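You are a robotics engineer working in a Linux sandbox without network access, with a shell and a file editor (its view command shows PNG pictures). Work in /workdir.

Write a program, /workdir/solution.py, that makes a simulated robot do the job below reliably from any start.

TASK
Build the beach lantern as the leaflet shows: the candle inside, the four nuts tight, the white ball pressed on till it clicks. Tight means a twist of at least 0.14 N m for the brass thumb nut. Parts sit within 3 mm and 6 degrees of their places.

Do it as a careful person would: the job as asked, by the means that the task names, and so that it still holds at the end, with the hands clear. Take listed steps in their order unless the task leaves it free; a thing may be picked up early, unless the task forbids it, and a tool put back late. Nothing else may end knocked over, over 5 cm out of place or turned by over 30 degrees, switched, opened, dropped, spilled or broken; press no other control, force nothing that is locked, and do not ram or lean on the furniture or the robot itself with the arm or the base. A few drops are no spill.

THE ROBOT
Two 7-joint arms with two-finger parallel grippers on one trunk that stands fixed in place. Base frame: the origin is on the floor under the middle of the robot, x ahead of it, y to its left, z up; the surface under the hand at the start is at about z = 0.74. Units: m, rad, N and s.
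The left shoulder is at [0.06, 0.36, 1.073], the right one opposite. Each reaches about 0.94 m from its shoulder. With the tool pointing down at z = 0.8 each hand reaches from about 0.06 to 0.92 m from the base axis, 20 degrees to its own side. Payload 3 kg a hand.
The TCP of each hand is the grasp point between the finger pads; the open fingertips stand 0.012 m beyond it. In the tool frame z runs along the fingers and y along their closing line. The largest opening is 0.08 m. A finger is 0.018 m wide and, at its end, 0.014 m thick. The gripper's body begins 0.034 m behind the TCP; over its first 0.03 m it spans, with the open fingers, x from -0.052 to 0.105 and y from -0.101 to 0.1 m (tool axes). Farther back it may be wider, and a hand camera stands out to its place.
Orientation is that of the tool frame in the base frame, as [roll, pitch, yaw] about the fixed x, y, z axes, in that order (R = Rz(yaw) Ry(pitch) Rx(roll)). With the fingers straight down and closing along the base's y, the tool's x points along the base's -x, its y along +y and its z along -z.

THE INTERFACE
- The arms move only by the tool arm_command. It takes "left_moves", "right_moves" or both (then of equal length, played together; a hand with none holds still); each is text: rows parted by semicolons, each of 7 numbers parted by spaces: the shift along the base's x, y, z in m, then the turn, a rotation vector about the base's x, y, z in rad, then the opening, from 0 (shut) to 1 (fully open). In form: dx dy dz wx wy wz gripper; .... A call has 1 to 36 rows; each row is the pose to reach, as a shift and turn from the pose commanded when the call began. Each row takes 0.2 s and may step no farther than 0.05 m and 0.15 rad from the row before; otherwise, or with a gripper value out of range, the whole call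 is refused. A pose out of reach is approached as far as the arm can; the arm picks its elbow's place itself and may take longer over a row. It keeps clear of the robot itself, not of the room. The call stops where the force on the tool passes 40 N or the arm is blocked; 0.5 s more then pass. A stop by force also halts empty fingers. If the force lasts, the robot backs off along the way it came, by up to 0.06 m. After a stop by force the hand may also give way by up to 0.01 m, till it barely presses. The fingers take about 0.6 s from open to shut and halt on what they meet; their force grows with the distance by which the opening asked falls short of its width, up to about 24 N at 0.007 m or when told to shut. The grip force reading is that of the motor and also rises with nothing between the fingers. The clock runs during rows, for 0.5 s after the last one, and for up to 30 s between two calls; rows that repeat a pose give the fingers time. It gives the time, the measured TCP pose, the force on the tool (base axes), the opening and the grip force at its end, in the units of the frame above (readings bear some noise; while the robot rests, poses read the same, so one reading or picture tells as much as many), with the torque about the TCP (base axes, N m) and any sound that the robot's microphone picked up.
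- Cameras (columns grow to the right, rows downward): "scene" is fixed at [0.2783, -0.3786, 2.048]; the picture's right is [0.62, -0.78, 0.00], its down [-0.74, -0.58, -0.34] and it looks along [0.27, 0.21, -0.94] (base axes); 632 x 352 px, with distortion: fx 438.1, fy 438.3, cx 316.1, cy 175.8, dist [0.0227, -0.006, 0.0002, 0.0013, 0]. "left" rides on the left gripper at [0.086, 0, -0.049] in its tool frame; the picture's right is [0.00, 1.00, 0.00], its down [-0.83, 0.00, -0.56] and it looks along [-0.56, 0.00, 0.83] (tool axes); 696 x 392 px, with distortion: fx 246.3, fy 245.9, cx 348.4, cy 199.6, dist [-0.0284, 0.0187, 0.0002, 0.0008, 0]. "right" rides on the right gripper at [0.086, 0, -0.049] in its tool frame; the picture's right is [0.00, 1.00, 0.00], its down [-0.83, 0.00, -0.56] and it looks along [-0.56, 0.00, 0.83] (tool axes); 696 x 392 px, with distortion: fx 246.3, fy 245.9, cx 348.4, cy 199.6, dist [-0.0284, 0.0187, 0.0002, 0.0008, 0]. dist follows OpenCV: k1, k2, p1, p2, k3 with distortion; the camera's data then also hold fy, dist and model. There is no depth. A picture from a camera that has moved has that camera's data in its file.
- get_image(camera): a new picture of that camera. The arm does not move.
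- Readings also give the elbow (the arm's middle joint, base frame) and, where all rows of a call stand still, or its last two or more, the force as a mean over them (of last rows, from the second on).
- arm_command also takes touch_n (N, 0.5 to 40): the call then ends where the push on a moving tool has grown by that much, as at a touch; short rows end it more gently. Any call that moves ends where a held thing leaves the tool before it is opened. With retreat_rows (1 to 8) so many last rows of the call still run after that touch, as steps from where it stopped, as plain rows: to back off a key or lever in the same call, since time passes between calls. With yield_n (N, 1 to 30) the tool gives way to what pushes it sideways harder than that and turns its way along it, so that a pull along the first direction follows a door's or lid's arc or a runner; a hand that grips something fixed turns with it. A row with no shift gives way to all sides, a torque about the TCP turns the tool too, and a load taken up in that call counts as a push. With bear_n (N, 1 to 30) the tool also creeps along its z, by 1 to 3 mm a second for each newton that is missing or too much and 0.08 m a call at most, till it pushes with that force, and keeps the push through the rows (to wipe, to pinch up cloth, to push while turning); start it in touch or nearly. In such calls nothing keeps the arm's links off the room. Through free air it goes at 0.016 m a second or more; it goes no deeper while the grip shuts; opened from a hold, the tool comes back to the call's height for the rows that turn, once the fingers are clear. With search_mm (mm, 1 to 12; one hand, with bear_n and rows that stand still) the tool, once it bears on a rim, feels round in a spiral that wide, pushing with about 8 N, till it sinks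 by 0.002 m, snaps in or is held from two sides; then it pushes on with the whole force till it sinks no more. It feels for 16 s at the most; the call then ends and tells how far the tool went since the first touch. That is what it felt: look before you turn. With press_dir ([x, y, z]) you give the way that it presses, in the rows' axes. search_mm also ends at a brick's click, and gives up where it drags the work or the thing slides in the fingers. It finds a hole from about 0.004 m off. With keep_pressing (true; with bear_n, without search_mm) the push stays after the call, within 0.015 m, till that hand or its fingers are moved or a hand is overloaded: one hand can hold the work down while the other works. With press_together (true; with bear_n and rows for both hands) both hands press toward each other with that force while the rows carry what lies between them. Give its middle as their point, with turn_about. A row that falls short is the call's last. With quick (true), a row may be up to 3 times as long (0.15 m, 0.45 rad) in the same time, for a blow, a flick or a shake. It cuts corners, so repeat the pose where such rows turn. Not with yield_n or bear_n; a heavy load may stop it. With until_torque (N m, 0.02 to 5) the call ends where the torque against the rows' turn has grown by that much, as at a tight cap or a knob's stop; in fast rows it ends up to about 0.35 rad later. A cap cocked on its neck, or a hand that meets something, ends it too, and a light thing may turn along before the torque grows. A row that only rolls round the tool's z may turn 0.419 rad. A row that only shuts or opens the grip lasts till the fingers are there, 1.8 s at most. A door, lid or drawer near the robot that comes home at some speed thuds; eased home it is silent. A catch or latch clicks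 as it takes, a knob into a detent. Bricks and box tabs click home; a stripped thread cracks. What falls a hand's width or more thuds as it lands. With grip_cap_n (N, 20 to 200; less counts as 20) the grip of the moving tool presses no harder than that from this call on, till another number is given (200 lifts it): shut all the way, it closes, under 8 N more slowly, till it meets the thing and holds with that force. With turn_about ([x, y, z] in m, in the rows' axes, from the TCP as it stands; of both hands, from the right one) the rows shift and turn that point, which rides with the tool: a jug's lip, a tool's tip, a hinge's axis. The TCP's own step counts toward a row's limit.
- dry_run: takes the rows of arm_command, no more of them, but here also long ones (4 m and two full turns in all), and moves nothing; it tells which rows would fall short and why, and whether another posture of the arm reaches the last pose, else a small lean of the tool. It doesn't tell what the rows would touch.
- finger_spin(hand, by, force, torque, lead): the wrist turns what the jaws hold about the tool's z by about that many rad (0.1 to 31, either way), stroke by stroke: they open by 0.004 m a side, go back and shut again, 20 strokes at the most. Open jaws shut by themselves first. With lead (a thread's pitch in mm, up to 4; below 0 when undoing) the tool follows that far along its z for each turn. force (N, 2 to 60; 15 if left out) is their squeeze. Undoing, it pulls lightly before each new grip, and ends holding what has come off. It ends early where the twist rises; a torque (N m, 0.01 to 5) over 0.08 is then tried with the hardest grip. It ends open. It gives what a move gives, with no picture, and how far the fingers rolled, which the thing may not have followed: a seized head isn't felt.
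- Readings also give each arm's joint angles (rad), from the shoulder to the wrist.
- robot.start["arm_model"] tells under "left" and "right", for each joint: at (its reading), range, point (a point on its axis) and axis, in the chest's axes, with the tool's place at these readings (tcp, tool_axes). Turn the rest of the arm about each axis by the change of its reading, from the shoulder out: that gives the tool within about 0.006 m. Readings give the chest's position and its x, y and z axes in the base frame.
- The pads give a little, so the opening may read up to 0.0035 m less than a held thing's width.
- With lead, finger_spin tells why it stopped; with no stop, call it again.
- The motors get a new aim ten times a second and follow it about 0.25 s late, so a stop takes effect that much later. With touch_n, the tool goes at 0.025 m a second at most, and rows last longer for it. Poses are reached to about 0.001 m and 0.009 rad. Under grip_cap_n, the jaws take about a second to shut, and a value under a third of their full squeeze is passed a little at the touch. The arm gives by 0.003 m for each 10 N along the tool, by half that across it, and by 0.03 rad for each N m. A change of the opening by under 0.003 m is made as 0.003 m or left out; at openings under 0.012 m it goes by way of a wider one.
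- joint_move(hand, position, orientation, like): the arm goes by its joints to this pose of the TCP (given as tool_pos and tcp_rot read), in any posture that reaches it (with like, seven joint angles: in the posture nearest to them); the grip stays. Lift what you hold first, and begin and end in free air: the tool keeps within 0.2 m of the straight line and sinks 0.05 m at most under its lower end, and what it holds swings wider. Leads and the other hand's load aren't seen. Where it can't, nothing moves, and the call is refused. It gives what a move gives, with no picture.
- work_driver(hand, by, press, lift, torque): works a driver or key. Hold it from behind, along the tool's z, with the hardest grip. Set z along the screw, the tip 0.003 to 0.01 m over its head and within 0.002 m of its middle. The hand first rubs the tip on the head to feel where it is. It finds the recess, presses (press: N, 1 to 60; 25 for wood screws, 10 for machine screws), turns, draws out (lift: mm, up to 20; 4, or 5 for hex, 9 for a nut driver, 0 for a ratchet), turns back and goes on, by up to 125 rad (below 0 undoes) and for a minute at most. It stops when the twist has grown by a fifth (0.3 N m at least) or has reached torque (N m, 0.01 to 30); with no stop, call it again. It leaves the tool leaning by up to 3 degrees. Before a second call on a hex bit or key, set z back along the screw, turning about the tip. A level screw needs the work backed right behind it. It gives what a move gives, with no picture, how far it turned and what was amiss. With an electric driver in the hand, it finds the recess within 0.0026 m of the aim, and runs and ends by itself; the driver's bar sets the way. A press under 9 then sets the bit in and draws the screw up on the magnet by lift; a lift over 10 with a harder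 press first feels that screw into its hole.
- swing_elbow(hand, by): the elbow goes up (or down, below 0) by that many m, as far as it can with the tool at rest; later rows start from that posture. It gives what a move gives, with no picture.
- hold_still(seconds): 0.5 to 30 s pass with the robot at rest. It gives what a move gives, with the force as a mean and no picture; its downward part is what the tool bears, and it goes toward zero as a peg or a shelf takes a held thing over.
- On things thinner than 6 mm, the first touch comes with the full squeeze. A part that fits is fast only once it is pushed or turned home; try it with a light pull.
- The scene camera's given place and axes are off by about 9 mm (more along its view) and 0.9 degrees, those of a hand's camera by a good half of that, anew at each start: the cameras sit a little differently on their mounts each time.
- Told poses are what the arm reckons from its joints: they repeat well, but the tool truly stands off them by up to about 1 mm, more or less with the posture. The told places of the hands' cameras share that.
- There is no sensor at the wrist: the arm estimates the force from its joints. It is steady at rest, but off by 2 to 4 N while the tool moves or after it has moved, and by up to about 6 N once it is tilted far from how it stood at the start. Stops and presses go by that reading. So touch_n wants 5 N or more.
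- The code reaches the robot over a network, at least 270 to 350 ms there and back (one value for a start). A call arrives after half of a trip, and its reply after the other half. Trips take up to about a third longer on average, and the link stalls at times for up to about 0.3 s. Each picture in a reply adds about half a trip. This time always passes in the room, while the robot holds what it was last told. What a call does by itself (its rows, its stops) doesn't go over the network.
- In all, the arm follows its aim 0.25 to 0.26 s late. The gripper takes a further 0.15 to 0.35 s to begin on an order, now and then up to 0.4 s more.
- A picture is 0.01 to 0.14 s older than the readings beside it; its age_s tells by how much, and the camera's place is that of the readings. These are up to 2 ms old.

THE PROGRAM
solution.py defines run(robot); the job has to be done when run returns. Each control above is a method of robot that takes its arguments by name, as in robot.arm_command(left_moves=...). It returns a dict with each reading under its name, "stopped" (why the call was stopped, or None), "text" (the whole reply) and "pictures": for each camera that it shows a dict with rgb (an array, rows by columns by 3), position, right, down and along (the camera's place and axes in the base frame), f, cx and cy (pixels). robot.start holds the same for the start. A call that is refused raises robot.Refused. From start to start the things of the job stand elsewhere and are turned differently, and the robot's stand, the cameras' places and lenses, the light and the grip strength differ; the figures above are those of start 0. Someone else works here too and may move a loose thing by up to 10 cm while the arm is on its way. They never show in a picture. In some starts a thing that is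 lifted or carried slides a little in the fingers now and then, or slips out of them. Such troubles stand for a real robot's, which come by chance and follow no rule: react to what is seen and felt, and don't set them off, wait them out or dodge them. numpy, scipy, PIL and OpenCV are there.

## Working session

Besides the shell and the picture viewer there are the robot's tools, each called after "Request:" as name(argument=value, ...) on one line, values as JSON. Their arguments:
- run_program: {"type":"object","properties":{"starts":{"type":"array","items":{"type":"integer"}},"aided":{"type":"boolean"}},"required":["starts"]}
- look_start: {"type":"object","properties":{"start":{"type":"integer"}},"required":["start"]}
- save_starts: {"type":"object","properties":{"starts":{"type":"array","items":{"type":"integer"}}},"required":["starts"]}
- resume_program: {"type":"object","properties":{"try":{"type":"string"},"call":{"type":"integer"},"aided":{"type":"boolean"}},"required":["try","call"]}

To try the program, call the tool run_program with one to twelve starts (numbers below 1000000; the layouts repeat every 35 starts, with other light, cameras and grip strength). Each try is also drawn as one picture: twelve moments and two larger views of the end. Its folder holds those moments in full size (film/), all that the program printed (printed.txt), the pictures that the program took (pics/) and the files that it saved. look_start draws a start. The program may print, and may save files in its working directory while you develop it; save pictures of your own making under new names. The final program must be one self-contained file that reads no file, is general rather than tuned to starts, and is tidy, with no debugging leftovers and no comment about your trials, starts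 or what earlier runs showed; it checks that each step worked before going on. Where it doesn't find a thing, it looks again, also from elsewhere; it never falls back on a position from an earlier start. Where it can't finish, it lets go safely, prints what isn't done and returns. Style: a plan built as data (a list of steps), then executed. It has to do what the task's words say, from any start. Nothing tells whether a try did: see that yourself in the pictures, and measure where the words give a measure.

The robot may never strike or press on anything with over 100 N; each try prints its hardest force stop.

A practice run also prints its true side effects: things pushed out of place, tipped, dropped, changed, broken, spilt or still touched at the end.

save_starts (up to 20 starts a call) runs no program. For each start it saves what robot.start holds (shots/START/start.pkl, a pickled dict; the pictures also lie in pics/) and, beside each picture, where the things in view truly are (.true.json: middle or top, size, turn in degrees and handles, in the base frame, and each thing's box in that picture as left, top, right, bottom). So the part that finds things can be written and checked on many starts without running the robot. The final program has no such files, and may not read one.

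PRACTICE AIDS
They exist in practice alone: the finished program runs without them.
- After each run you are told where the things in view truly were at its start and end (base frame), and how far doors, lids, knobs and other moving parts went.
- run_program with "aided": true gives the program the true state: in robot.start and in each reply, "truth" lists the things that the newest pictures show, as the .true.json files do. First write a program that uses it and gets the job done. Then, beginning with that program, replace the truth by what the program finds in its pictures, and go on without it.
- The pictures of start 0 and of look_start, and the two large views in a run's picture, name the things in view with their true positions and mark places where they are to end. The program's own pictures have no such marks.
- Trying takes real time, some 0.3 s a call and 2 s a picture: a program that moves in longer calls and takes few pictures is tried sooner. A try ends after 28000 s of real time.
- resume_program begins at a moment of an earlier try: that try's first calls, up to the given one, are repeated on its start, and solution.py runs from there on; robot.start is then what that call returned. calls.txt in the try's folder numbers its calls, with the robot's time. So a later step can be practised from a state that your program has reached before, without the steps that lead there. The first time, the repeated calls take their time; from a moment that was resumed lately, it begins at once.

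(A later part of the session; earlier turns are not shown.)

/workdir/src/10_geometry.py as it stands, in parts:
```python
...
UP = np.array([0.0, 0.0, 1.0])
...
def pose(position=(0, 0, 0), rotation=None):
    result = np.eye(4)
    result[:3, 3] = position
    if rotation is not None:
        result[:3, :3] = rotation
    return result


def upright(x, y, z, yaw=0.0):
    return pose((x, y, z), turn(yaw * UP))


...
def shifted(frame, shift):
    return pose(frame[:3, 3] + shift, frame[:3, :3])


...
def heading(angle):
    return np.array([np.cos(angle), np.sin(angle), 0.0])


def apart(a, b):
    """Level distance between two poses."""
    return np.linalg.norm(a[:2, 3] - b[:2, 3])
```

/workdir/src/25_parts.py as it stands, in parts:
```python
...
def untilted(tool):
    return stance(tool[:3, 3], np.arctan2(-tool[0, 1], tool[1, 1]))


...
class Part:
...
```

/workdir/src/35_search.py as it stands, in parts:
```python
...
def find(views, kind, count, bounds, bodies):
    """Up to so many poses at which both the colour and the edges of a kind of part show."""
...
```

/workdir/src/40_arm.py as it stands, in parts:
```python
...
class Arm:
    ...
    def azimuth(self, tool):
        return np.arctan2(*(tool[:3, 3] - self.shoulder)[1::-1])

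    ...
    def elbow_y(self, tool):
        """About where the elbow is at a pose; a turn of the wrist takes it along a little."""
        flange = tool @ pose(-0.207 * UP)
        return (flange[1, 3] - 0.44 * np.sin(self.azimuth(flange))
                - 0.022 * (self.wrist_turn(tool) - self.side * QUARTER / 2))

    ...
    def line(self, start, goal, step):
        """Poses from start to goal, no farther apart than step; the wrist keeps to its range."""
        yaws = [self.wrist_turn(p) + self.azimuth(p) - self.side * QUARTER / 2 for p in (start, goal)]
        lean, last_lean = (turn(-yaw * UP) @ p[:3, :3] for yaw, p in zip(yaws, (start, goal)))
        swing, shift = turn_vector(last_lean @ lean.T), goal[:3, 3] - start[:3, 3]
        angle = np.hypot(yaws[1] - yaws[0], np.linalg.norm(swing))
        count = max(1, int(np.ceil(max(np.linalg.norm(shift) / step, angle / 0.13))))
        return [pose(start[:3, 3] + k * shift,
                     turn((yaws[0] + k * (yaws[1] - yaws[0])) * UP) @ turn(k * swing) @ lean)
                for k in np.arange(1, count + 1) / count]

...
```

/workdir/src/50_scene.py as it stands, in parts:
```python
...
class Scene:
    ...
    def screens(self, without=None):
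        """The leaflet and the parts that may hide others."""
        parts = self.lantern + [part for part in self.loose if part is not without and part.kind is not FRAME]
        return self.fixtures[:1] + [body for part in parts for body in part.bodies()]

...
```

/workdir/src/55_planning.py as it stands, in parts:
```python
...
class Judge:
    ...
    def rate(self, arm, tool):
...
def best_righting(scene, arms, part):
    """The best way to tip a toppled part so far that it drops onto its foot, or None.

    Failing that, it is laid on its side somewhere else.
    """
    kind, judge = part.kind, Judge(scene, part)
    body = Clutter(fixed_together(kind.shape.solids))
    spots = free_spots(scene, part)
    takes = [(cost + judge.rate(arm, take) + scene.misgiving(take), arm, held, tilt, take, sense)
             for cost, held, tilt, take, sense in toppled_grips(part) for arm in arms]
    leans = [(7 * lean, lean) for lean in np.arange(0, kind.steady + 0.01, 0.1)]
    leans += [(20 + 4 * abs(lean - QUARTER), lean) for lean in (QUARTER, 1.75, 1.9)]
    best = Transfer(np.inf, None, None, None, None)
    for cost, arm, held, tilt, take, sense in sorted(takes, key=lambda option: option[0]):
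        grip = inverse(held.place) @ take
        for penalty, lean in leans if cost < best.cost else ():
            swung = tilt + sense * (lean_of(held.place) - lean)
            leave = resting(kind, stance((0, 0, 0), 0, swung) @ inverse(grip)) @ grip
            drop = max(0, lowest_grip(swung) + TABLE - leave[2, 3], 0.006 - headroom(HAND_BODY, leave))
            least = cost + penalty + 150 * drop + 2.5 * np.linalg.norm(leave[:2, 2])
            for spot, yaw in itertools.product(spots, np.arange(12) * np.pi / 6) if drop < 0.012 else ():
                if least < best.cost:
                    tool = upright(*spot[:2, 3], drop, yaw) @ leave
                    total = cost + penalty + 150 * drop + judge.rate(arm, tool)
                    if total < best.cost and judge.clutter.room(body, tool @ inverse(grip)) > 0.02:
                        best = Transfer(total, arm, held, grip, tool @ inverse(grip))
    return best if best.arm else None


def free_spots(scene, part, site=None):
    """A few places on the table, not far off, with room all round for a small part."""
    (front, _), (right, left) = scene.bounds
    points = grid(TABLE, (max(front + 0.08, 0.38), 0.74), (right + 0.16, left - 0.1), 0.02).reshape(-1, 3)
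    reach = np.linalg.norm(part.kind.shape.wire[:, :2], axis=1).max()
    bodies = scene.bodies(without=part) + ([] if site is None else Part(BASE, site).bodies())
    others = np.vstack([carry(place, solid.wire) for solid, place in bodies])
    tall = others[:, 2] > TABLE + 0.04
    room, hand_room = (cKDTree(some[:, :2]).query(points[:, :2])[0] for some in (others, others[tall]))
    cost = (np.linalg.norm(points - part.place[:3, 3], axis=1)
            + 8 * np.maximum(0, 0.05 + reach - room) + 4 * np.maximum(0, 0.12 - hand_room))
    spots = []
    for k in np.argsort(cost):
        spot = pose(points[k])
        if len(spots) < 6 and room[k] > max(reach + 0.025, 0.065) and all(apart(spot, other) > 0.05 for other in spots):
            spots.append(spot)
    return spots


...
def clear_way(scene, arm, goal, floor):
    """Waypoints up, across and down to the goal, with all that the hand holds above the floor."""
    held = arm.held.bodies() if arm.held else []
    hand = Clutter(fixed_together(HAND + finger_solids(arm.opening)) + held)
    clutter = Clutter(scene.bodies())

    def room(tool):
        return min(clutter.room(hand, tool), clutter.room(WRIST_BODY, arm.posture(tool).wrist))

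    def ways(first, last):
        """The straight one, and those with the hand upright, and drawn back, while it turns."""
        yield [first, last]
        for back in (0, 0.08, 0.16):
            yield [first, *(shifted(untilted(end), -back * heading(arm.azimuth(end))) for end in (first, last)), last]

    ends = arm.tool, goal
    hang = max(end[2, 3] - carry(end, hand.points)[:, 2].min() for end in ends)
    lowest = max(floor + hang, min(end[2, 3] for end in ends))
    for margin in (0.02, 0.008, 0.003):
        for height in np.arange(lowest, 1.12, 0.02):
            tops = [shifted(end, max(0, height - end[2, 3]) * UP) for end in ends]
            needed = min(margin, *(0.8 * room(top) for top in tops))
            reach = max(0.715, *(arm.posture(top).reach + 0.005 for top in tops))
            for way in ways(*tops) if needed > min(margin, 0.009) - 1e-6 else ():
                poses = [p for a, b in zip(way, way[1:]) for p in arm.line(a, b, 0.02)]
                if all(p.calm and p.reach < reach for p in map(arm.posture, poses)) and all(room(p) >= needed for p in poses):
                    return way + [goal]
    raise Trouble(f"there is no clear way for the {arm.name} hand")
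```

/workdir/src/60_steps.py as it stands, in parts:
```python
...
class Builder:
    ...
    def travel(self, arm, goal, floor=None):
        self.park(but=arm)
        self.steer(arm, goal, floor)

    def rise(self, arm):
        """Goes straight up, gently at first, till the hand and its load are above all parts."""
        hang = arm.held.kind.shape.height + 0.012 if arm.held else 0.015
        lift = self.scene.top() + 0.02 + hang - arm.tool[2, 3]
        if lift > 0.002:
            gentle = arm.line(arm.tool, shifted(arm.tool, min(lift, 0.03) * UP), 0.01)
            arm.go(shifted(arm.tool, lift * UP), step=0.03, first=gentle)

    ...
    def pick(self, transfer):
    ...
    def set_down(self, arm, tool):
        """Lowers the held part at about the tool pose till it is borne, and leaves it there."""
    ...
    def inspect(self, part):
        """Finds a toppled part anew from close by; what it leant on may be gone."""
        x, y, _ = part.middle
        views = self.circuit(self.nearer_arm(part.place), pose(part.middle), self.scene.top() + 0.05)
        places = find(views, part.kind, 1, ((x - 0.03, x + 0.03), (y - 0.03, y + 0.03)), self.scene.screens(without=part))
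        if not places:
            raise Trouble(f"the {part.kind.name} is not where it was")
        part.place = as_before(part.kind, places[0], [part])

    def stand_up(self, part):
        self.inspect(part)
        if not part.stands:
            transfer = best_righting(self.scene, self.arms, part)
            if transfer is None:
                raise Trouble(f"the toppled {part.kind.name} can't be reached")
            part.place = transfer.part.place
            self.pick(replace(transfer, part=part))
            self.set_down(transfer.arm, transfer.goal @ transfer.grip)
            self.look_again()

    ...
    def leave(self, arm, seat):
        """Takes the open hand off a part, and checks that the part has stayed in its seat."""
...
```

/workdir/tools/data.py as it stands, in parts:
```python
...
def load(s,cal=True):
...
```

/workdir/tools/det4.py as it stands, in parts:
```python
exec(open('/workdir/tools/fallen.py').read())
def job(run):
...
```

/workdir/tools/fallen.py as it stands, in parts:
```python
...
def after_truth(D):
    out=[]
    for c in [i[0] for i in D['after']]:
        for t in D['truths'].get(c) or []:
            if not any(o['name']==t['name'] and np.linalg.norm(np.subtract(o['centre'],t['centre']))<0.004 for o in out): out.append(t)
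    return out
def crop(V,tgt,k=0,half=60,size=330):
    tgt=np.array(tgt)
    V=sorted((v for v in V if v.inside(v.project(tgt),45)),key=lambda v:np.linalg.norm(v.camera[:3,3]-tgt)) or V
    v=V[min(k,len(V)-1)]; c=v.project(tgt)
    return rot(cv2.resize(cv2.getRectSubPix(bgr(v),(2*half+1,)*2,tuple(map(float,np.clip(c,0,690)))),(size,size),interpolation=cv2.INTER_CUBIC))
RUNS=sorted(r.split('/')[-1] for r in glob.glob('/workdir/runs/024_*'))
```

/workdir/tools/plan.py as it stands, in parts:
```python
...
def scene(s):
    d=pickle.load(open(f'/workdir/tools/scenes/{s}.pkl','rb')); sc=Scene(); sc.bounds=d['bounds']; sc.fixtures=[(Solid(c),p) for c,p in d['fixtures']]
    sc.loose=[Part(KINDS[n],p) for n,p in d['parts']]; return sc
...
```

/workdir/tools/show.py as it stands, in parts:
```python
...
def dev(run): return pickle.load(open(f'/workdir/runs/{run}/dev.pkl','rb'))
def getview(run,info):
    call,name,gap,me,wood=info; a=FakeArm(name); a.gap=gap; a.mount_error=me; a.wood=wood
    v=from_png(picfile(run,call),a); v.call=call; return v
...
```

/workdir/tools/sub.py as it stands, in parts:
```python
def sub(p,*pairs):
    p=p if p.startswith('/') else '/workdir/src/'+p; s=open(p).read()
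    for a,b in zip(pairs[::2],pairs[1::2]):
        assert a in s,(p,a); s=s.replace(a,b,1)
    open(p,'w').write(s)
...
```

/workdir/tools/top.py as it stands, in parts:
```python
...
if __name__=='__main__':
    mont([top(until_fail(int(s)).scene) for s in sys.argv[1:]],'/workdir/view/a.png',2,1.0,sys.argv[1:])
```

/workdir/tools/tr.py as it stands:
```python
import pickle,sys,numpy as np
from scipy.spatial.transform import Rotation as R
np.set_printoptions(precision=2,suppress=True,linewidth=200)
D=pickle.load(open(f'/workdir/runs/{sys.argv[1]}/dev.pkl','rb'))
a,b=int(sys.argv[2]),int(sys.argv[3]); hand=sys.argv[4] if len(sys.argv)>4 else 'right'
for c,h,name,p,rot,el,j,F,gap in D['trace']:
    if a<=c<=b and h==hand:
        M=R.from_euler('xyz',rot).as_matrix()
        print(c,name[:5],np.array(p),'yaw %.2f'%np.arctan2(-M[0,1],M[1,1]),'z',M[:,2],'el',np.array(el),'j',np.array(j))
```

```bash
cd /workdir; python3 tools/tr.py 025_start0 58 72; echo; python3 tools/tr.py 025_start5 55 68; echo;  python3 tools/tr.py 025_start7 58 70;  python3 tools/tr.py 025_start7 80 92; sed -n 15,52p runs/025_start5/log.txt | tail -4 | cut -c1-250; python3 - <<'E'
import pickle
for s in (0,5,7): print(pickle.load(open(f'/workdir/tools/scenes/{s}.pkl','rb'))['bounds'])
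E
```

```text
63 arm_c [ 0.63 -0.44  0.84] yaw 0.26 z [-0.64 -0.17 -0.75] el [ 0.35 -0.38  1.23] j [-0.04  0.83 -0.03  1.42 -0.19  1.59 -0.27]
65 arm_c [ 0.63 -0.44  0.8 ] yaw 0.26 z [-0.64 -0.17 -0.75] el [ 0.36 -0.38  1.21] j [-0.04  0.9  -0.03  1.4  -0.19  1.54 -0.26]
67 arm_c [ 0.63 -0.44  0.78] yaw 0.26 z [-0.64 -0.17 -0.75] el [ 0.36 -0.38  1.19] j [-0.04  0.93 -0.03  1.39 -0.19  1.51 -0.25]
68 arm_c [ 0.64 -0.44  0.78] yaw 0.26 z [-0.64 -0.17 -0.75] el [ 0.36 -0.38  1.19] j [-0.04  0.93 -0.03  1.38 -0.19  1.51 -0.25]
69 arm_c [ 0.63 -0.43  0.82] yaw 2.22 z [-0.11  0.16 -0.98] el [ 0.27 -0.48  1.29] j [-0.69  0.6   0.54  2.02 -0.24  0.75 -2.24]
70 arm_c [ 0.63 -0.43  0.97] yaw 2.21 z [-0.11  0.16 -0.98] el [ 0.21 -0.44  1.35] j [-0.79  0.32  0.66  1.99 -0.06  1.03 -2.32]
71 arm_c [ 0.38 -0.38  1.05] yaw 0.00 z [-0. -0. -1.] el [-0.05 -0.17  1.31] j [-0.82 -0.92  0.7   2.74  0.56  1.24 -0.56]

60 arm_c [ 0.92 -0.38  0.84] yaw 2.62 z [ 0.57 -0.33 -0.75] el [ 0.38 -0.36  1.13] j [-0.01  1.13 -0.    1.06 -0.85  0.44 -1.93]
62 arm_c [ 0.92 -0.38  0.8 ] yaw 2.61 z [ 0.57 -0.33 -0.75] el [ 0.38 -0.36  1.1 ] j [ 0.    1.22 -0.02  1.   -0.86  0.41 -1.9 ]
64 arm_c [ 0.92 -0.38  0.78] yaw 2.62 z [ 0.57 -0.33 -0.75] el [ 0.39 -0.36  1.09] j [ 0.01  1.27 -0.04  0.96 -0.87  0.4  -1.89]
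65 arm_c [ 0.92 -0.38  0.78] yaw 2.62 z [ 0.58 -0.33 -0.75] el [ 0.39 -0.36  1.09] j [ 0.01  1.27 -0.04  0.96 -0.87  0.39 -1.88]
66 arm_c [ 0.69 -0.26  0.86] yaw 2.48 z [ 0.2   0.2  -0.96] el [ 0.29 -0.43  1.29] j [-0.51  0.61  0.63  2.05 -0.38  0.4  -2.14]
67 arm_c [ 0.69 -0.26  0.86] yaw 2.48 z [ 0.2   0.2  -0.96] el [ 0.29 -0.43  1.29] j [-0.51  0.6   0.64  2.06 -0.38  0.39 -2.14]
68 arm_c [ 0.69 -0.26  0.96] yaw 2.48 z [ 0.2   0.2  -0.96] el [ 0.24 -0.42  1.34] j [-0.67  0.41  0.83  2.05 -0.21  0.58 -2.23]

62 arm_c [ 0.55 -0.44  0.84] yaw 0.78 z [-0.46 -0.47 -0.75] el [ 0.28 -0.36  1.31] j [ 0.02  0.5  -0.01  2.01 -0.51  1.23 -0.45]
64 arm_c [ 0.55 -0.44  0.8 ] yaw 0.79 z [-0.47 -0.47 -0.75] el [ 0.3  -0.36  1.29] j [ 0.02  0.59 -0.02  1.99 -0.53  1.17 -0.43]
66 arm_c [ 0.55 -0.44  0.78] yaw 0.78 z [-0.47 -0.46 -0.75] el [ 0.31 -0.36  1.28] j [ 0.01  0.63 -0.02  1.97 -0.52  1.15 -0.42]
67 arm_c [ 0.55 -0.44  0.78] yaw 0.78 z [-0.47 -0.46 -0.75] el [ 0.31 -0.36  1.28] j [ 0.01  0.63 -0.02  1.97 -0.52  1.15 -0.42]
68 arm_c [ 0.59 -0.38  0.82] yaw 1.91 z [ 0.1   0.02 -0.99] el [ 0.25 -0.42  1.33] j [-0.42  0.42  0.34  2.33 -0.34  0.33 -1.71]
69 arm_c [ 0.59 -0.38  0.96] yaw 1.91 z [ 0.1   0.02 -0.99] el [ 0.16 -0.37  1.38] j [-0.55  0.07  0.51  2.32 -0.02  0.66 -1.93]
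70 arm_c [ 0.38 -0.38  1.05] yaw -0.00 z [-0.  0. -1.] el [-0.06 -0.22  1.34] j [-0.61 -0.81  0.52  2.76  0.41  1.16 -0.41]
84 arm_c [ 0.41 -0.13  1.05] yaw 0.25 z [-0.01  0.   -1.  ] el [-0.05 -0.23  1.35] j [-0.45 -0.64  0.95  2.48  0.57  1.15 -0.12]
86 arm_c [ 0.71 -0.13  1.05] yaw 0.25 z [ 0.  0. -1.] el [ 0.3  -0.38  1.29] j [-0.36  0.66  0.94  1.47 -0.54  1.29  0.38]
88 arm_c [ 0.74 -0.29  1.05] yaw 0.26 z [ 0.  0. -1.] el [ 0.28 -0.43  1.3 ] j [-0.57  0.6   0.87  1.49 -0.47  1.26  0.09]
89 arm_c [ 0.38 -0.38  1.05] yaw 0.00 z [ 0.  0. -1.] el [-0.06 -0.19  1.33] j [-0.72 -0.87  0.61  2.76  0.49  1.19 -0.49]
Refused: row 3 steps farther than a row can; nothing moved

[111 274] FOUND base:679,-23 rame:774,-290 post:582,267 post:607,170 post:595,219 post/1.57:436,171 pane:795,239 pane:791,190 pane:786,139 pane:781,89 ndle:494,-281 cup:597,-238 nut:523,-84 nut:767,-143 nut/1.53:854,-34 nut:614,-124 ball:642,-347
((np.float64(0.24800000000000005), np.float64(1.0363647882829239)), (np.float64(-0.5899999999999999), np.float64(0.400000000000001)))
((np.float64(0.3000000000000001), np.float64(1.0793981791406557)), (np.float64(-0.5399999999999998), np.float64(0.45000000000000107)))
((np.float64(0.3000000000000001), np.float64(1.0824099020492541)), (np.float64(-0.5399999999999998), np.float64(0.45000000000000107)))
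```

```bash
cd /workdir; cat > /tmp/e1.py <<'E'
exec(open('/workdir/tools/sub.py').read())
sub('40_arm.py','angle = np.hypot(yaws[1] - yaws[0], np.linalg.norm(swing))','angle = np.linalg.norm((yaws[1] - yaws[0]) * UP + swing)')
sub('60_steps.py','''        places = find(views, part.kind, 1, ((x - 0.03, x + 0.03), (y - 0.03, y + 0.03)), self.scene.screens(without=part))
        if not places:
''','''        places = find(views, part.kind, 2, ((x - 0.09, x + 0.09), (y - 0.09, y + 0.09)), self.scene.screens(without=part))
        places = [place for place in places if np.linalg.norm(Part(part.kind, place).middle - part.middle) < 0.03]
        if not places:
''')
sub('55_planning.py','''    def ways(first, last):
''','''    def drawn_back(tool, back):
        back = np.clip(apart(tool, pose(arm.shoulder)) - 0.42, 0, back)
        return shifted(untilted(tool), -back * heading(arm.azimuth(tool)))

    def ways(first, last):
''','''            yield [first, *(shifted(untilted(end), -back * heading(arm.azimuth(end))) for end in (first, last)), last]
''','''            yield [first, drawn_back(first, back), drawn_back(last, back), last]
''','p.calm and p.reach < reach for','p.calm and 0.25 < p.reach < reach for')
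E
python3 /tmp/e1.py
cat > /tmp/v.py <<'E'
exec(open('/workdir/tools/fallen.py').read())
rows=[]
for run in RUNS:
    D=dev(run)
    if 'after' not in D: continue
    T=[t for t in after_truth(D) if 'pane' in t['name'] and (t.get('tilt',0)>4)]
    if not T: print(run,'none'); continue
    V=[getview(run,i) for i in D['after']]
    for t in T:
        print(run,{k:v for k,v in t.items() if k not in('box','name')})
        ims=[crop(V,t['centre'],k,half=80,size=240) for k in (0,2)]
        im=np.ascontiguousarray(np.hstack(ims)); cv2.putText(im,run[9:]+' %d'%t['tilt'],(5,20),0,0.6,(0,0,255),2); rows.append(im)
while len(rows)%3: rows.append(rows[0]*0)
cv2.imwrite('/workdir/view/a.png',np.vstack([np.hstack(rows[k:k+3]) for k in range(0,len(rows),3)]))
E
python3 /tmp/v.py
```

```text
024_start0 {'centre': [0.762, 0.148, 0.795], 'size': [0.082, 0.003, 0.099], 'yaw': -3.0, 'tilt': 5, 'foot_top_z': [0.746, 0.845]}
024_start0 {'centre': [0.73, 0.158, 0.81], 'size': [0.082, 0.003, 0.099], 'yaw': -3.0, 'tilt': 15, 'foot_top_z': [0.762, 0.858]}
024_start1 none
024_start10 {'centre': [0.716, 0.1, 0.795], 'size': [0.082, 0.003, 0.099], 'yaw': -2.0, 'tilt': 5, 'foot_top_z': [0.746, 0.845]}
024_start10 {'centre': [0.718, 0.157, 0.795], 'size': [0.082, 0.003, 0.099], 'yaw': -2.0, 'tilt': 5, 'foot_top_z': [0.746, 0.845]}
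024_start10 {'centre': [0.653, 0.12, 0.787], 'size': [0.082, 0.003, 0.099], 'yaw': 54.0, 'tilt': 38, 'foot_top_z': [0.739, 0.834]}
024_start11 {'centre': [0.604, 0.078, 0.748], 'size': [0.082, 0.003, 0.099], 'yaw': -2.0, 'tilt': 90, 'foot_top_z': [0.74, 0.757]}
024_start13 {'centre': [0.775, 0.203, 0.795], 'size': [0.082, 0.003, 0.099], 'yaw': 12.0, 'tilt': 5, 'foot_top_z': [0.746, 0.845]}
024_start13 {'centre': [0.644, 0.101, 0.741], 'size': [0.082, 0.003, 0.099], 'yaw': -175.0, 'tilt': 90, 'foot_top_z': [0.74, 0.743]}
024_start16 {'centre': [0.666, 0.056, 0.789], 'size': [0.082, 0.003, 0.099], 'yaw': -11.0, 'tilt': 40, 'foot_top_z': [0.742, 0.837]}
024_start19 {'centre': [0.795, 0.189, 0.795], 'size': [0.082, 0.003, 0.099], 'yaw': 2.0, 'tilt': 5, 'foot_top_z': [0.746, 0.845]}
024_start19 {'centre': [0.781, 0.205, 0.807], 'size': [0.082, 0.003, 0.099], 'yaw': 2.0, 'tilt': 26, 'foot_top_z': [0.762, 0.852]}
024_start21 {'centre': [0.561, 0.046, 0.752], 'size': [0.082, 0.003, 0.099], 'yaw': -115.0, 'tilt': 97, 'foot_top_z': [0.74, 0.764]}
024_start22 {'centre': [0.588, 0.212, 0.754], 'size': [0.082, 0.003, 0.099], 'yaw': 102.0, 'tilt': 86, 'foot_top_z': [0.74, 0.768]}
024_start25 {'centre': [0.733, 0.134, 0.795], 'size': [0.082, 0.003, 0.099], 'yaw': 0.0, 'tilt': 5, 'foot_top_z': [0.746, 0.845]}
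024_start25 {'centre': [0.72, 0.154, 0.806], 'size': [0.082, 0.003, 0.099], 'yaw': 0.0, 'tilt': 28, 'foot_top_z': [0.762, 0.85]}
024_start3 {'centre': [0.791, 0.185, 0.795], 'size': [0.082, 0.003, 0.099], 'yaw': 15.0, 'tilt': 5, 'foot_top_z': [0.746, 0.845]}
024_start3 {'centre': [0.76, 0.194, 0.807], 'size': [0.082, 0.003, 0.099], 'yaw': 17.0, 'tilt': 26, 'foot_top_z': [0.762, 0.852]}
024_start9 {'centre': [0.71, 0.045, 0.752], 'size': [0.082, 0.003, 0.099], 'yaw': 0.0, 'tilt': 77, 'foot_top_z': [0.74, 0.764]}
```

View /workdir/view/a.png

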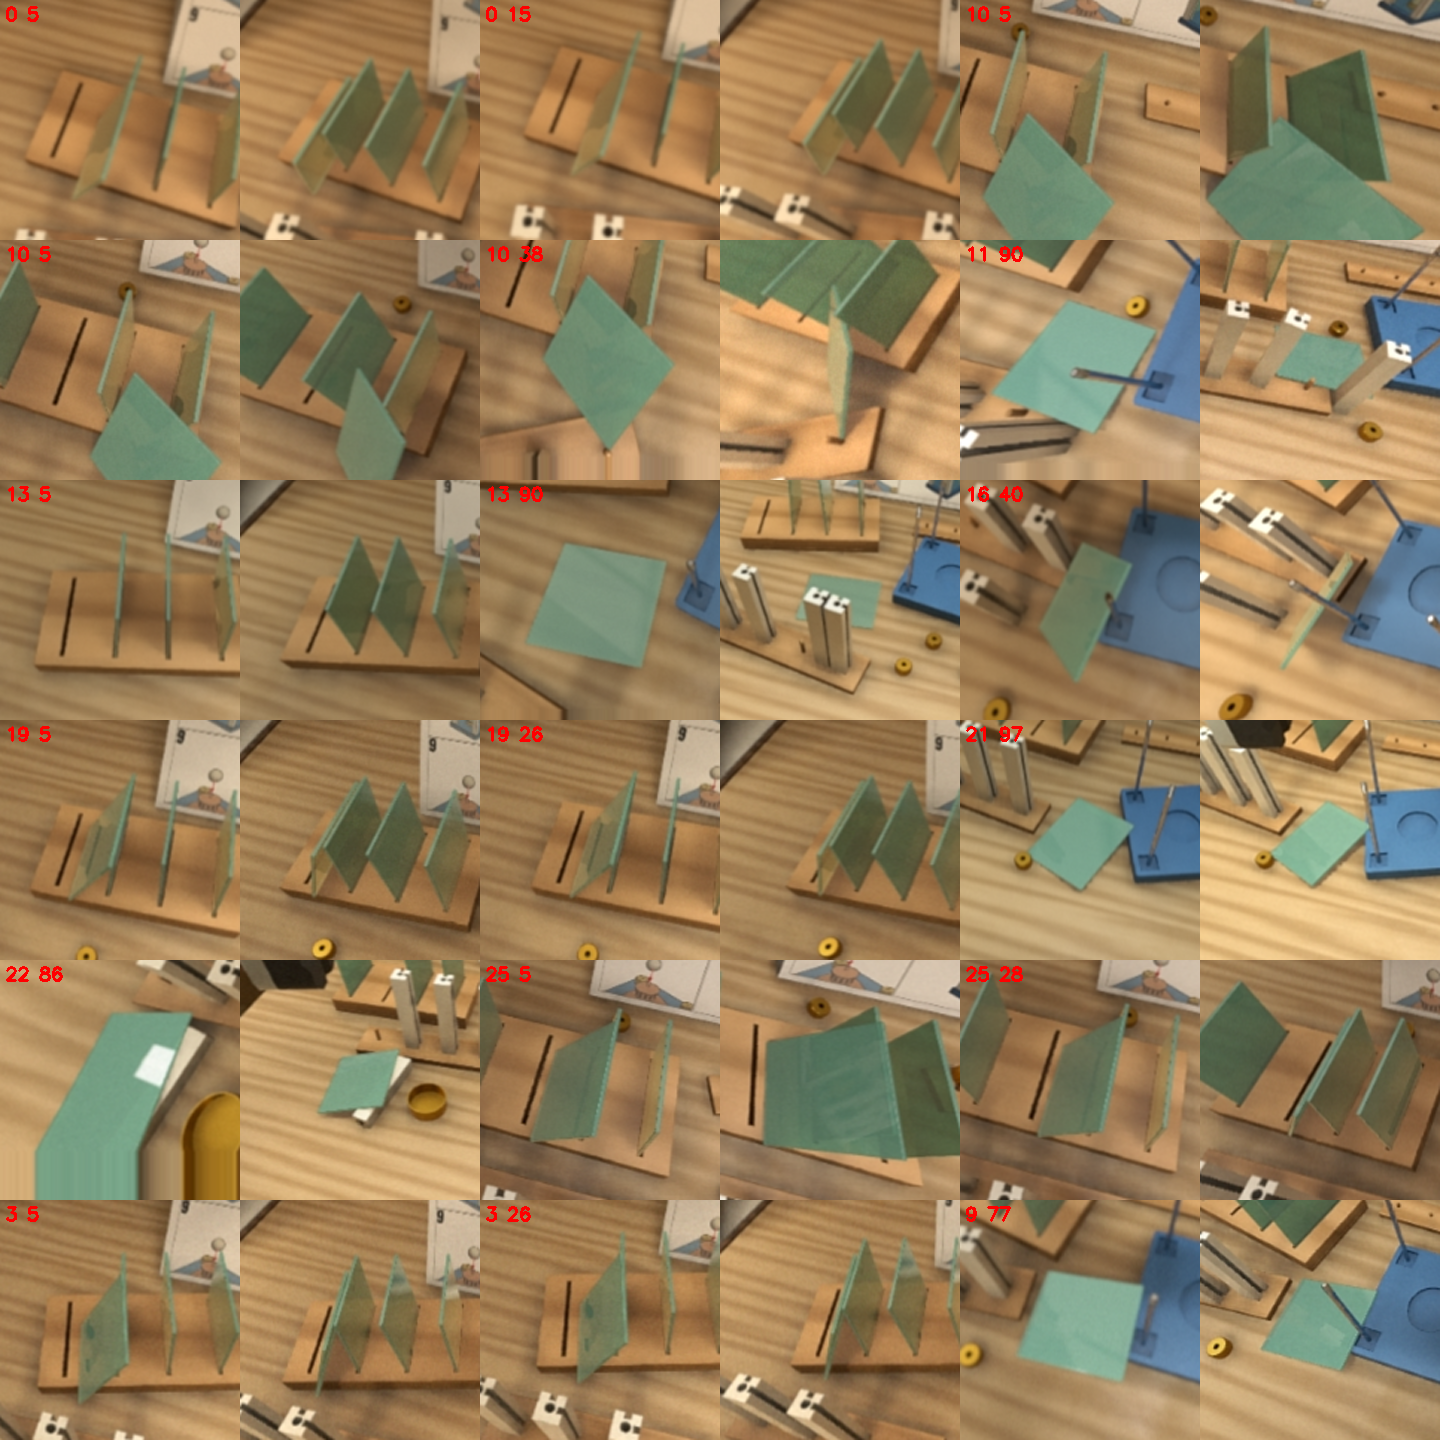

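```bash
cd /workdir; for r in runs/0{07,08,09,10,11,15,16,17,18,19,20,22}_*; do if [ -f $r/log.txt ]; then x=$(grep -h -E "RAISED" $r/log.txt | grep -E "not in the fingers|stopped on its way" | cut -c1-90 | head -3 | tr '\n' ' '); y=$(grep -h -i -E "left the tool|slipped|leaves the" $r/log.txt | cut -c1-150 | head -2 | tr '\n' ' '); [ -n "$x$y" ] && echo "$(basename $r) $x $y"; fi; done
```

```text
010_start3 [210 455] RAISED Trouble('the left hand was stopped on its way')  [210 455] L  {} 796.2,84.7,879.5 F -0.5,1.1,-0.1 gap 0.0 stopped in row 4 (left hand): the held thing left the tool; the commanded pose is now the mea 
011_start16 [302 829] RAISED Trouble('the right hand was stopped on its way')  
011_start30 [356 1237] RAISED Trouble('the right hand was stopped on its way')  
018_start40 [33 59] RAISED Trouble('the right hand was stopped on its way')  
018_start64 [185 382] RAISED Trouble('the right hand was stopped on its way') [1034 2034] RAISED Trouble('the left hand was stopped on its way')  [1034 2034] L  {} 448.2,-53.6,1061.5 F -0.5,-0.2,-3.5 gap 0.0 stopped in row 12 (left hand): the held thing left the tool; the commanded pose is now t 
020_start53 [161 355] RAISED Trouble('the left hand was stopped on its way') [595 2009] RAISED Trouble('the right hand was stopped on its way')  [161 355] L  {} 669.7,265.6,887.2 F -0.7,0.2,-1.4 gap 0.0 stopped in row 5 (left hand): the held thing left the tool; the commanded pose is now the me [595 2009] R  {} 648,-142.7,959.6 F -1.4,-0.1,0.1 gap 0.0 stopped in row 12 (right hand): the held thing left the tool; the commanded pose is now the  
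022_start47 [132 303] RAISED Trouble('the left hand was stopped on its way')  [132 303] L  {} 647.1,151.5,959.2 F -1.2,-0.6,1.3 gap 0.0 stopped in row 8 (left hand): the held thing left the tool; the commanded pose is now the me 
022_start61 [178 403] RAISED Trouble('the left hand was stopped on its way')  [178 403] L  {} 525.4,104.9,1008.2 F 0.3,1.1,-0.4 gap 0.0 stopped in row 6 (left hand): the held thing left the tool; the commanded pose is now the me 
022_start62 [515 1520] RAISED Trouble('the left hand was stopped on its way')  [515 1520] L  {} 536.4,180.3,925.8 F -0.5,-1.1,-1.2 gap 0.0 stopped in row 10 (left hand): the held thing left the tool; the commanded pose is now the 
022_start66 [661 1826] RAISED Trouble('the left hand was stopped on its way') [685 1880] RAISED Trouble('the left hand was stopped on its way') [711 1939] RAISED Trouble('the left hand was stopped on its way')  
022_start67 [240 534] RAISED Trouble('the left hand was stopped on its way')  [240 534] L  {} 837.8,218.5,916.2 F 1.8,-0.2,2.1 gap 0.0 stopped in row 6 (left hand): the held thing left the tool; the commanded pose is now the mea 
022_start99 [191 401] RAISED Trouble('the left hand was stopped on its way')  [191 401] L  {} 508.1,105.2,882.9 F -0.9,0.1,1 gap 0.0 stopped in row 5 (left hand): the held thing left the tool; the commanded pose is now the measu 
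```

```bash
cd /workdir; for p in 010_start3:210 018_start64:1034 020_start53:161 020_start53:595 022_start47:132 022_start61:178 022_start62:515 022_start67:240 022_start99:191; do r=${p%:*}; c=${p#*:}; n=$(grep -n "^\[$c " runs/$r/log.txt | head -1 | cut -d: -f1); echo "== $r $c: $(head -$n runs/$r/log.txt | grep STEP | tail -1)"; tail -n +$n runs/$r/log.txt | grep -E "FOUND|RAISED|END" | head -4 | cut -c1-230; done; cat runs/022_start67/printed.txt | head; ls runs/022_start67
```

```text
== 010_start3 210: [203 439] STEP 10 slide pane 3 into its grooves
[210 455] RAISED Trouble('the left hand was stopped on its way')
[210 455] END
== 018_start64 1034: [1003 1964] STEP 11 slide pane 4 into its grooves
[1034 2034] RAISED Trouble('the left hand was stopped on its way')
[1037 2043] END
== 020_start53 161: [152 334] STEP 6 slide post 3 over its rod
[161 355] RAISED Trouble('the left hand was stopped on its way')
[185 409] FOUND rame:778,-237 post:669,266 post:664,215 pane:812,92 pane:799,192 pane:805,143 pane:793,242 hood:912,-377 nut:775,28 nut:860,-7 nut:727,-309 nut:637,54 ball:567,-113
[427 1278] RAISED Trouble('the nut is not where it was')
[454 1346] FOUND hood:912,-377 nut:860,-7 nut:728,-309 ball:566,-114
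== 020_start53 595: [586 1981] STEP 21 set the hood into the frame
[595 2009] RAISED Trouble('the right hand was stopped on its way')
[621 2069] FOUND hood:854,-191 ball:565,-115
[676 2200] END
== 022_start47 132: [125 288] STEP 5 slide post 2 over its rod
[132 303] RAISED Trouble('the left hand was stopped on its way')
[156 354] FOUND rame:766,-235 post:651,252 post:650,203 post:787,443 pane:781,151 pane:789,101 pane:774,201 pane:767,250 hood:709,-458 nut:527,47 nut:551,118 nut:904,-303 nut:731,-160 ball:853,-370
[161 376] RAISED Trouble('the post is not where it was')
[184 425] FOUND rame:765,-235 post:651,252 post:650,202 pane:781,151 pane:774,199 pane:767,249 pane:788,100 hood:709,-458 nut:527,47 nut:550,118 nut:730,-160 nut:903,-303 ball:853,-370
== 022_start61 178: [170 386] STEP 5 slide post 2 over its rod
[178 403] RAISED Trouble('the left hand was stopped on its way')
[203 454] FOUND rame:724,-294 post:626,190 post:637,91 pane:760,150 pane:753,51 pane:757,101 pane:763,200 hood:473,-270 nut:480,190 nut:529,-100 nut:639,269 nut:488,-172 ball:694,-552
[248 552] RAISED Trouble('no post is to be seen')
[271 599] FOUND rame:724,-294 pane:756,100 pane:753,50 pane:759,150 pane:763,199 hood:473,-270 nut:480,190 nut:530,-101 nut:489,-172 nut:639,269 ball:694,-551
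== 022_start62 515: [489 1453] STEP 16 screw nut 4 on
[515 1520] RAISED Trouble('the left hand was stopped on its way')
[538 1570] FOUND hood:806,-385 nut:525,178 ball:893,-411
[562 1743] RAISED Trouble('the lantern is not to be seen')
[586 1797] FOUND hood:806,-386 ball:893,-411
== 022_start67 240: [233 517] STEP 8 slide pane 1 into its grooves
[240 534] RAISED Trouble('the left hand was stopped on its way')
[266 586] FOUND rame:760,-277 pane:836,216 pane:825,120 pane:832,169 pane:819,70 hood:669,-492 nut:769,-53 nut:602,26 nut:609,-308 nut:829,-229 ball:814,-41
[632 1917] END 237 MB
== 022_start99 191: [184 388] STEP 7 slide post 4 over its rod
[191 401] RAISED Trouble('the left hand was stopped on its way')
[216 451] FOUND rame:751,-303 post:508,106 pane:730,30 pane:734,79 pane:742,180 pane:738,129 hood:796,-495 nut:709,-103 nut:692,-198 nut:605,-93 nut:655,-275 ball:644,-45
[323 673] RAISED Trouble('the pane does not show in its place')
[348 724] FOUND rame:751,-303 hood:796,-495 nut:709,-103 nut:692,-198 nut:656,-276 nut:606,-93 ball:645,-45
Could not stand the candle in the cup: the candle is not where it was.
Could not slide pane 1 into its grooves: the left hand was stopped on its way.
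The lantern is built.
calls.txt
dev.pkl
film
film.png
log.txt
pics
printed.txt
solution.py
```

```bash
cd /workdir; cat > /tmp/e2.py <<'E'
exec(open('/workdir/tools/sub.py').read())
sub('55_planning.py','''    Failing that, it is laid on its side somewhere else.
''','''    Failing that, it is laid on its side somewhere else. The elbow strays as the hand swings,
    so that is done well away from the wall.
''','''    spots = free_spots(scene, part)
    takes''','''    spots = free_spots(scene, part, inward=0.4)
    takes''','''                    total = cost + penalty + 150 * drop + judge.rate(arm, tool)
''','''                    total = (cost + penalty + 150 * drop + judge.rate(arm, tool)
                             + 40 * max(0, 0.27 - arm.elbow_y(tool) + judge.wall))
''','''def free_spots(scene, part, site=None):
    """A few places on the table, not far off, with room all round for a small part."""''','''def free_spots(scene, part, site=None, inward=0.16):
    """A few places on the table, not far off and so far from the wall, with room all round for a small part."""''','(right + 0.16, left - 0.1)','(right + inward, left - 0.1)')
sub('60_steps.py','''            part.place = transfer.part.place
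            self.pick(replace(transfer, part=part))
            self.set_down(transfer.arm, transfer.goal @ transfer.grip)
''','''            arm, leave = transfer.arm, transfer.goal @ transfer.grip
            part.place = transfer.part.place
            self.pick(replace(transfer, part=part))
            self.rise(arm)
            along = upright(*leave[:2, 3], arm.tool[2, 3], arm.azimuth(leave) - arm.azimuth(arm.tool))
            self.travel(arm, along @ pose(rotation=untilted(arm.tool)[:3, :3]))
            self.set_down(arm, leave)
''')
E
python3 /tmp/e2.py; python3 tools/build.py; (time python3 tools/right.py) 2>&1 | cut -c1-330
```

```text
0 post l2.6/30 right 90>0 1s || nut r7.5/30 right 90>40 2s || hood r9.2/30 right 119>29 2s
1 post r3.7/14 right 90>0 2s || nut r24.9/28 right 180>109 nut r8.5/30 right 90>40 5s || hood r9.5/5 right 119>37 1s
2 post l3.7/10 right 90>0 1s || FAIL screw nut 4 on: the toppled nut can't be reached [0.604 0.008] [] || hood r13.2/25 right 119>37 1s
3 post l3.0/30 right 90>0 1s || nut r26.1/7 right 180>109 nut r22.0/20 right 90>90 nut l9.5/10 right 90>40 6s || FAIL set the hood into the frame: the toppled hood can't be reached [ 0.732 -0.102] []
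4 post r4.5/27 right 90>0 2s || FAIL screw nut 4 on: the toppled nut can't be reached [ 0.503 -0.039] [] || hood r12.4/19 right 119>37 1s
5 post r7.3/6 right 90>0 1s || nut r25.8/22 right 180>109 nut r9.0/19 right 90>34 7s || FAIL set the hood into the frame: the toppled hood can't be reached [ 0.822 -0.261] []
6 post l3.3/30 right 90>0 1s || nut r8.6/11 right 90>22 6s || FAIL set the hood into the frame: the toppled hood can't be reached [ 0.838 -0.435] []
7 post l3.3/30 right 90>0 1s || nut r25.7/17 right 180>109 nut l6.4/30 right 90>17 6s || hood r8.6/5 right 119>29 3s
8 post l4.2/9 right 90>0 1s || nut r9.7/16 right 90>40 6s || FAIL set the hood into the frame: the toppled hood can't be reached [ 0.884 -0.422] []
9 post l3.5/17 right 90>0 1s || nut r25.7/30 right 180>109 nut r10.1/13 right 90>40 6s || FAIL set the hood into the frame: the toppled hood can't be reached [ 1.026 -0.401] []
10 post l2.9/30 right 90>0 1s || nut r8.2/11 right 90>29 4s || hood r8.6/21 right 119>34 2s
11 post l3.2/30 right 90>0 1s || nut r26.2/30 right 180>109 nut r20.8/16 right 90>90 nut l7.5/5 right 90>29 7s || FAIL set the hood into the frame: the toppled hood can't be reached [ 0.635 -0.342] []
12 post l3.1/25 right 90>0 1s || nut r8.4/30 right 90>40 2s || FAIL set the hood into the frame: the toppled hood can't be reached [ 0.7   -0.474] []
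13 post l2.5/30 right 90>0 1s || nut r27.4/6 right 180>109 nut r7.6/7 right 90>17 10s || hood r9.4/30 right 119>29 2s
14 post r4.5/30 right 90>0 2s || nut r9.7/13 right 90>40 3s || hood r11.5/30 right 119>37 2s
15 post l2.9/30 right 90>0 1s || nut r25.4/10 right 180>109 nut r9.2/13 right 90>40 4s || hood r10.8/15 right 119>37 2s
16 post l3.5/30 right 90>0 1s || nut r7.0/21 right 90>17 5s || hood r11.1/30 right 119>34 2s
17 post l4.2/5 right 90>0 2s || nut r26.0/25 right 180>109 nut r8.4/30 right 90>40 3s || hood r9.0/9 right 119>29 2s
18 post l3.0/29 right 90>0 1s || nut r9.2/23 right 90>42 3s || FAIL set the hood into the frame: the toppled hood can't be reached [ 0.718 -0.158] []
19 FAIL slide post 4 over its rod: the toppled post can't be reached [0.594 0.087] [] || nut r25.3/21 right 180>109 nut l7.6/14 right 90>22 12s || FAIL set the hood into the frame: the toppled hood can't be reached [ 0.789 -0.417] []
20 post l3.1/15 right 90>0 2s || nut r20.4/7 right 90>90 nut r7.1/17 right 90>29 6s || FAIL set the hood into the frame: the toppled hood can't be reached [ 0.535 -0.314] []
21 post l2.9/30 right 90>0 1s || nut l27.3/5 right 180>109 nut l8.4/30 right 90>40 2s || hood r8.3/5 right 119>29 2s
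22 post l3.4/28 right 90>0 1s || nut l22.6/23 right 90>90 nut l8.4/30 right 90>40 2s || hood r9.6/21 right 119>29 2s
23 post r3.9/30 right 90>0 2s || nut r25.1/21 right 180>109 nut r10.2/11 right 90>42 6s || hood r10.9/19 right 119>37 1s
24 post l2.7/30 right 90>0 1s || nut r6.5/21 right 90>17 4s || hood r8.6/30 right 119>29 2s
25 post l3.8/11 right 90>0 2s || nut l27.5/9 right 180>109 nut l8.6/15 right 90>40 3s || FAIL set the hood into the frame: the toppled hood can't be reached [ 0.755 -0.358] []
26 post r4.0/11 right 90>0 2s || nut r6.5/15 right 90>17 6s || hood r8.5/30 right 119>29 2s
27 post l3.4/30 right 90>0 1s || nut l27.9/4 right 180>109 nut r7.5/25 right 90>22 3s || FAIL set the hood into the frame: the toppled hood can't be reached [ 0.656 -0.26 ] []
28 post l4.3/6 right 90>0 1s || FAIL screw nut 4 on: the toppled nut can't be reached [ 0.434 -0.115] [] || hood r9.0/30 right 119>29 2s
29 FAIL slide post 4 over its rod: the toppled post can't be reached [0.592 0.13 ] [] || nut r25.2/17 right 180>109 nut r9.5/9 right 90>40 6s || hood r8.3/30 right 119>29 2s
30 post l3.5/30 right 90>0 2s || nut r8.5/30 right 90>29 4s || hood r11.0/13 right 119>34 2s
31 post l4.1/4 right 90>0 1s || nut r26.3/21 right 180>109 nut l7.1/29 right 90>17 9s || hood r10.8/21 right 119>34 2s
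32 post l3.1/30 right 90>0 1s || nut r21.5/5 right 90>90 nut r9.3/27 right 90>40 7s || hood r9.5/30 right 119>29 2s
33 FAIL slide post 4 over its rod: the toppled post can't be reached [0.504 0.117] [] || nut r25.4/8 right 180>109 nut r9.2/30 right 90>40 4s || hood r9.1/10 right 119>29 2s
34 FAIL slide post 4 over its rod: the post can't be reached [0.421 0.222] ['post l2.5/30', 'right 90>0', 'move post 0.38,0.34'] || nut l8.7/17 right 90>32 2s || hood r8.6/28 right 119>34 2s

real	4m54.494s
user	9m41.211s
sys	0m0.332s
```

```bash
cd /workdir; cat > /tmp/e3.py <<'E'
exec(open('/workdir/tools/sub.py').read())
sub('55_planning.py','''(right + inward, left - 0.1), 0.02).reshape(-1, 3)
''','''(right + inward, left - 0.1), 0.02).reshape(-1, 3)
    points = points[np.hypot(points[:, 0] - 0.06, np.abs(points[:, 1]) - 0.36) > 0.4]
''')
E
python3 /tmp/e3.py; python3 tools/build.py; (time python3 tools/plan.py) 2>&1 | cut -c1-200; python3 tools/right.py 34
```

```text
0 move ndle 0.49,-0.05|site 0.51,0.01|move nut 0.81,-0.03|move nut 0.88,-0.34|nut r5.3/6 12s
1 site 0.44,0.04|STRETCH0.72|STRETCH0.72|pane r2.7/30|STRETCH0.72|STRETCH0.72 10s
2 move nut 0.49,-0.03|site 0.51,0.02|hood r2.7/14 9s
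3 site 0.52,-0.02|move ball 0.88,-0.46|ball r3.6/11 10s
4 site 0.44,0.04|hood r4.1/21 10s
5 site 0.49,0.05|nut r26.9/10|right 89>90|nut r8.8/9|right 90>32|hood r3.5/30 14s
6 site 0.52,-0.02|move nut 0.81,-0.10|hood r2.7/30 12s
7 move nut 0.55,-0.06|site 0.62,-0.04|move nut 0.83,-0.09|nut r2.6/12 12s
8 site 0.50,-0.02 8s
9 site 0.47,0.03|move nut 0.87,-0.12|nut r3.1/30|hood r4.4/11 12s
10 move nut 0.88,-0.30|nut r3.9/6|move ball 0.64,-0.03 13s
11 move ndle 0.53,-0.10|site 0.47,-0.09|move nut 0.87,-0.36 10s
12 site 0.44,-0.08|nut r2.2/23|right 31>0|move nut 0.90,-0.30|nut r3.6/17|move ball 0.85,-0.37 14s
13 site 0.44,-0.08|move nut 0.90,-0.34|nut r3.3/5|hood r3.6/24 14s
14 site 0.44,-0.09 9s
15 site 0.44,-0.08 9s
16 site 0.52,-0.02|move nut 0.82,-0.05|nut r3.1/29 12s
17 site 0.46,0.05|move nut 0.88,-0.35|nut r3.2/6 11s
18 site 0.51,0.01|move nut 0.78,0.03|nut l4.0/4|move nut 0.86,-0.01|nut r6.9/13|nut r2.5/30|right 30>0|hood r3.4/17 18s
19 move nut 0.53,-0.03|site 0.44,0.02 13s
20 site 0.44,-0.08 8s
21 site 0.52,-0.04|rame r3.2/26|move nut 0.87,0.27 9s
22 site 0.46,0.03|move nut 0.88,0.24|nut l2.9/17 12s
23 move nut 0.52,0.01|site 0.47,-0.03|nut r8.6/5|right 35>23 12s
24 site 0.44,-0.07 8s
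25 move ndle 0.43,-0.05|site 0.45,-0.01|move nut 0.82,0.12|move nut 0.78,0.00 17s
26 move nut 0.46,0.04|site 0.49,0.03|move ball 0.69,-0.55|ball r4.6/10 15s
27 move cup 0.50,-0.09|site 0.51,-0.07|move nut 0.89,0.23|nut l3.1/12|move ball 0.89,-0.41|ball r3.0/30 11s
28 site 0.48,-0.02|move ball 0.90,-0.40|ball r3.6/9 10s
29 move ndle 0.49,-0.11|site 0.44,-0.10 11s
30 site 0.44,-0.03 10s
31 move nut 0.47,0.03|site 0.48,0.04|move ndle 0.90,-0.37|ndle r3.6/5|nut l9.2/6|right 89>40 19s
32 site 0.48,-0.03|move cup 0.90,-0.34|cup r3.1/11|move ndle 0.90,-0.43|ndle r2.7/30|STRETCH0.72|STRETCH0.72|pane l2.2/30|move ball 0.81,-0.04 21s
33 site 0.44,-0.08|move cup 0.88,-0.36|cup r3.1/8 12s
34 move nut 0.51,-0.08|site 0.54,-0.03 9s

real	3m30.939s
user	6m53.476s
sys	0m0.285s
34 post l2.8/30 right 90>0 1s || nut l8.7/17 right 90>32 2s || hood r8.6/28 right 119>34 2s
```

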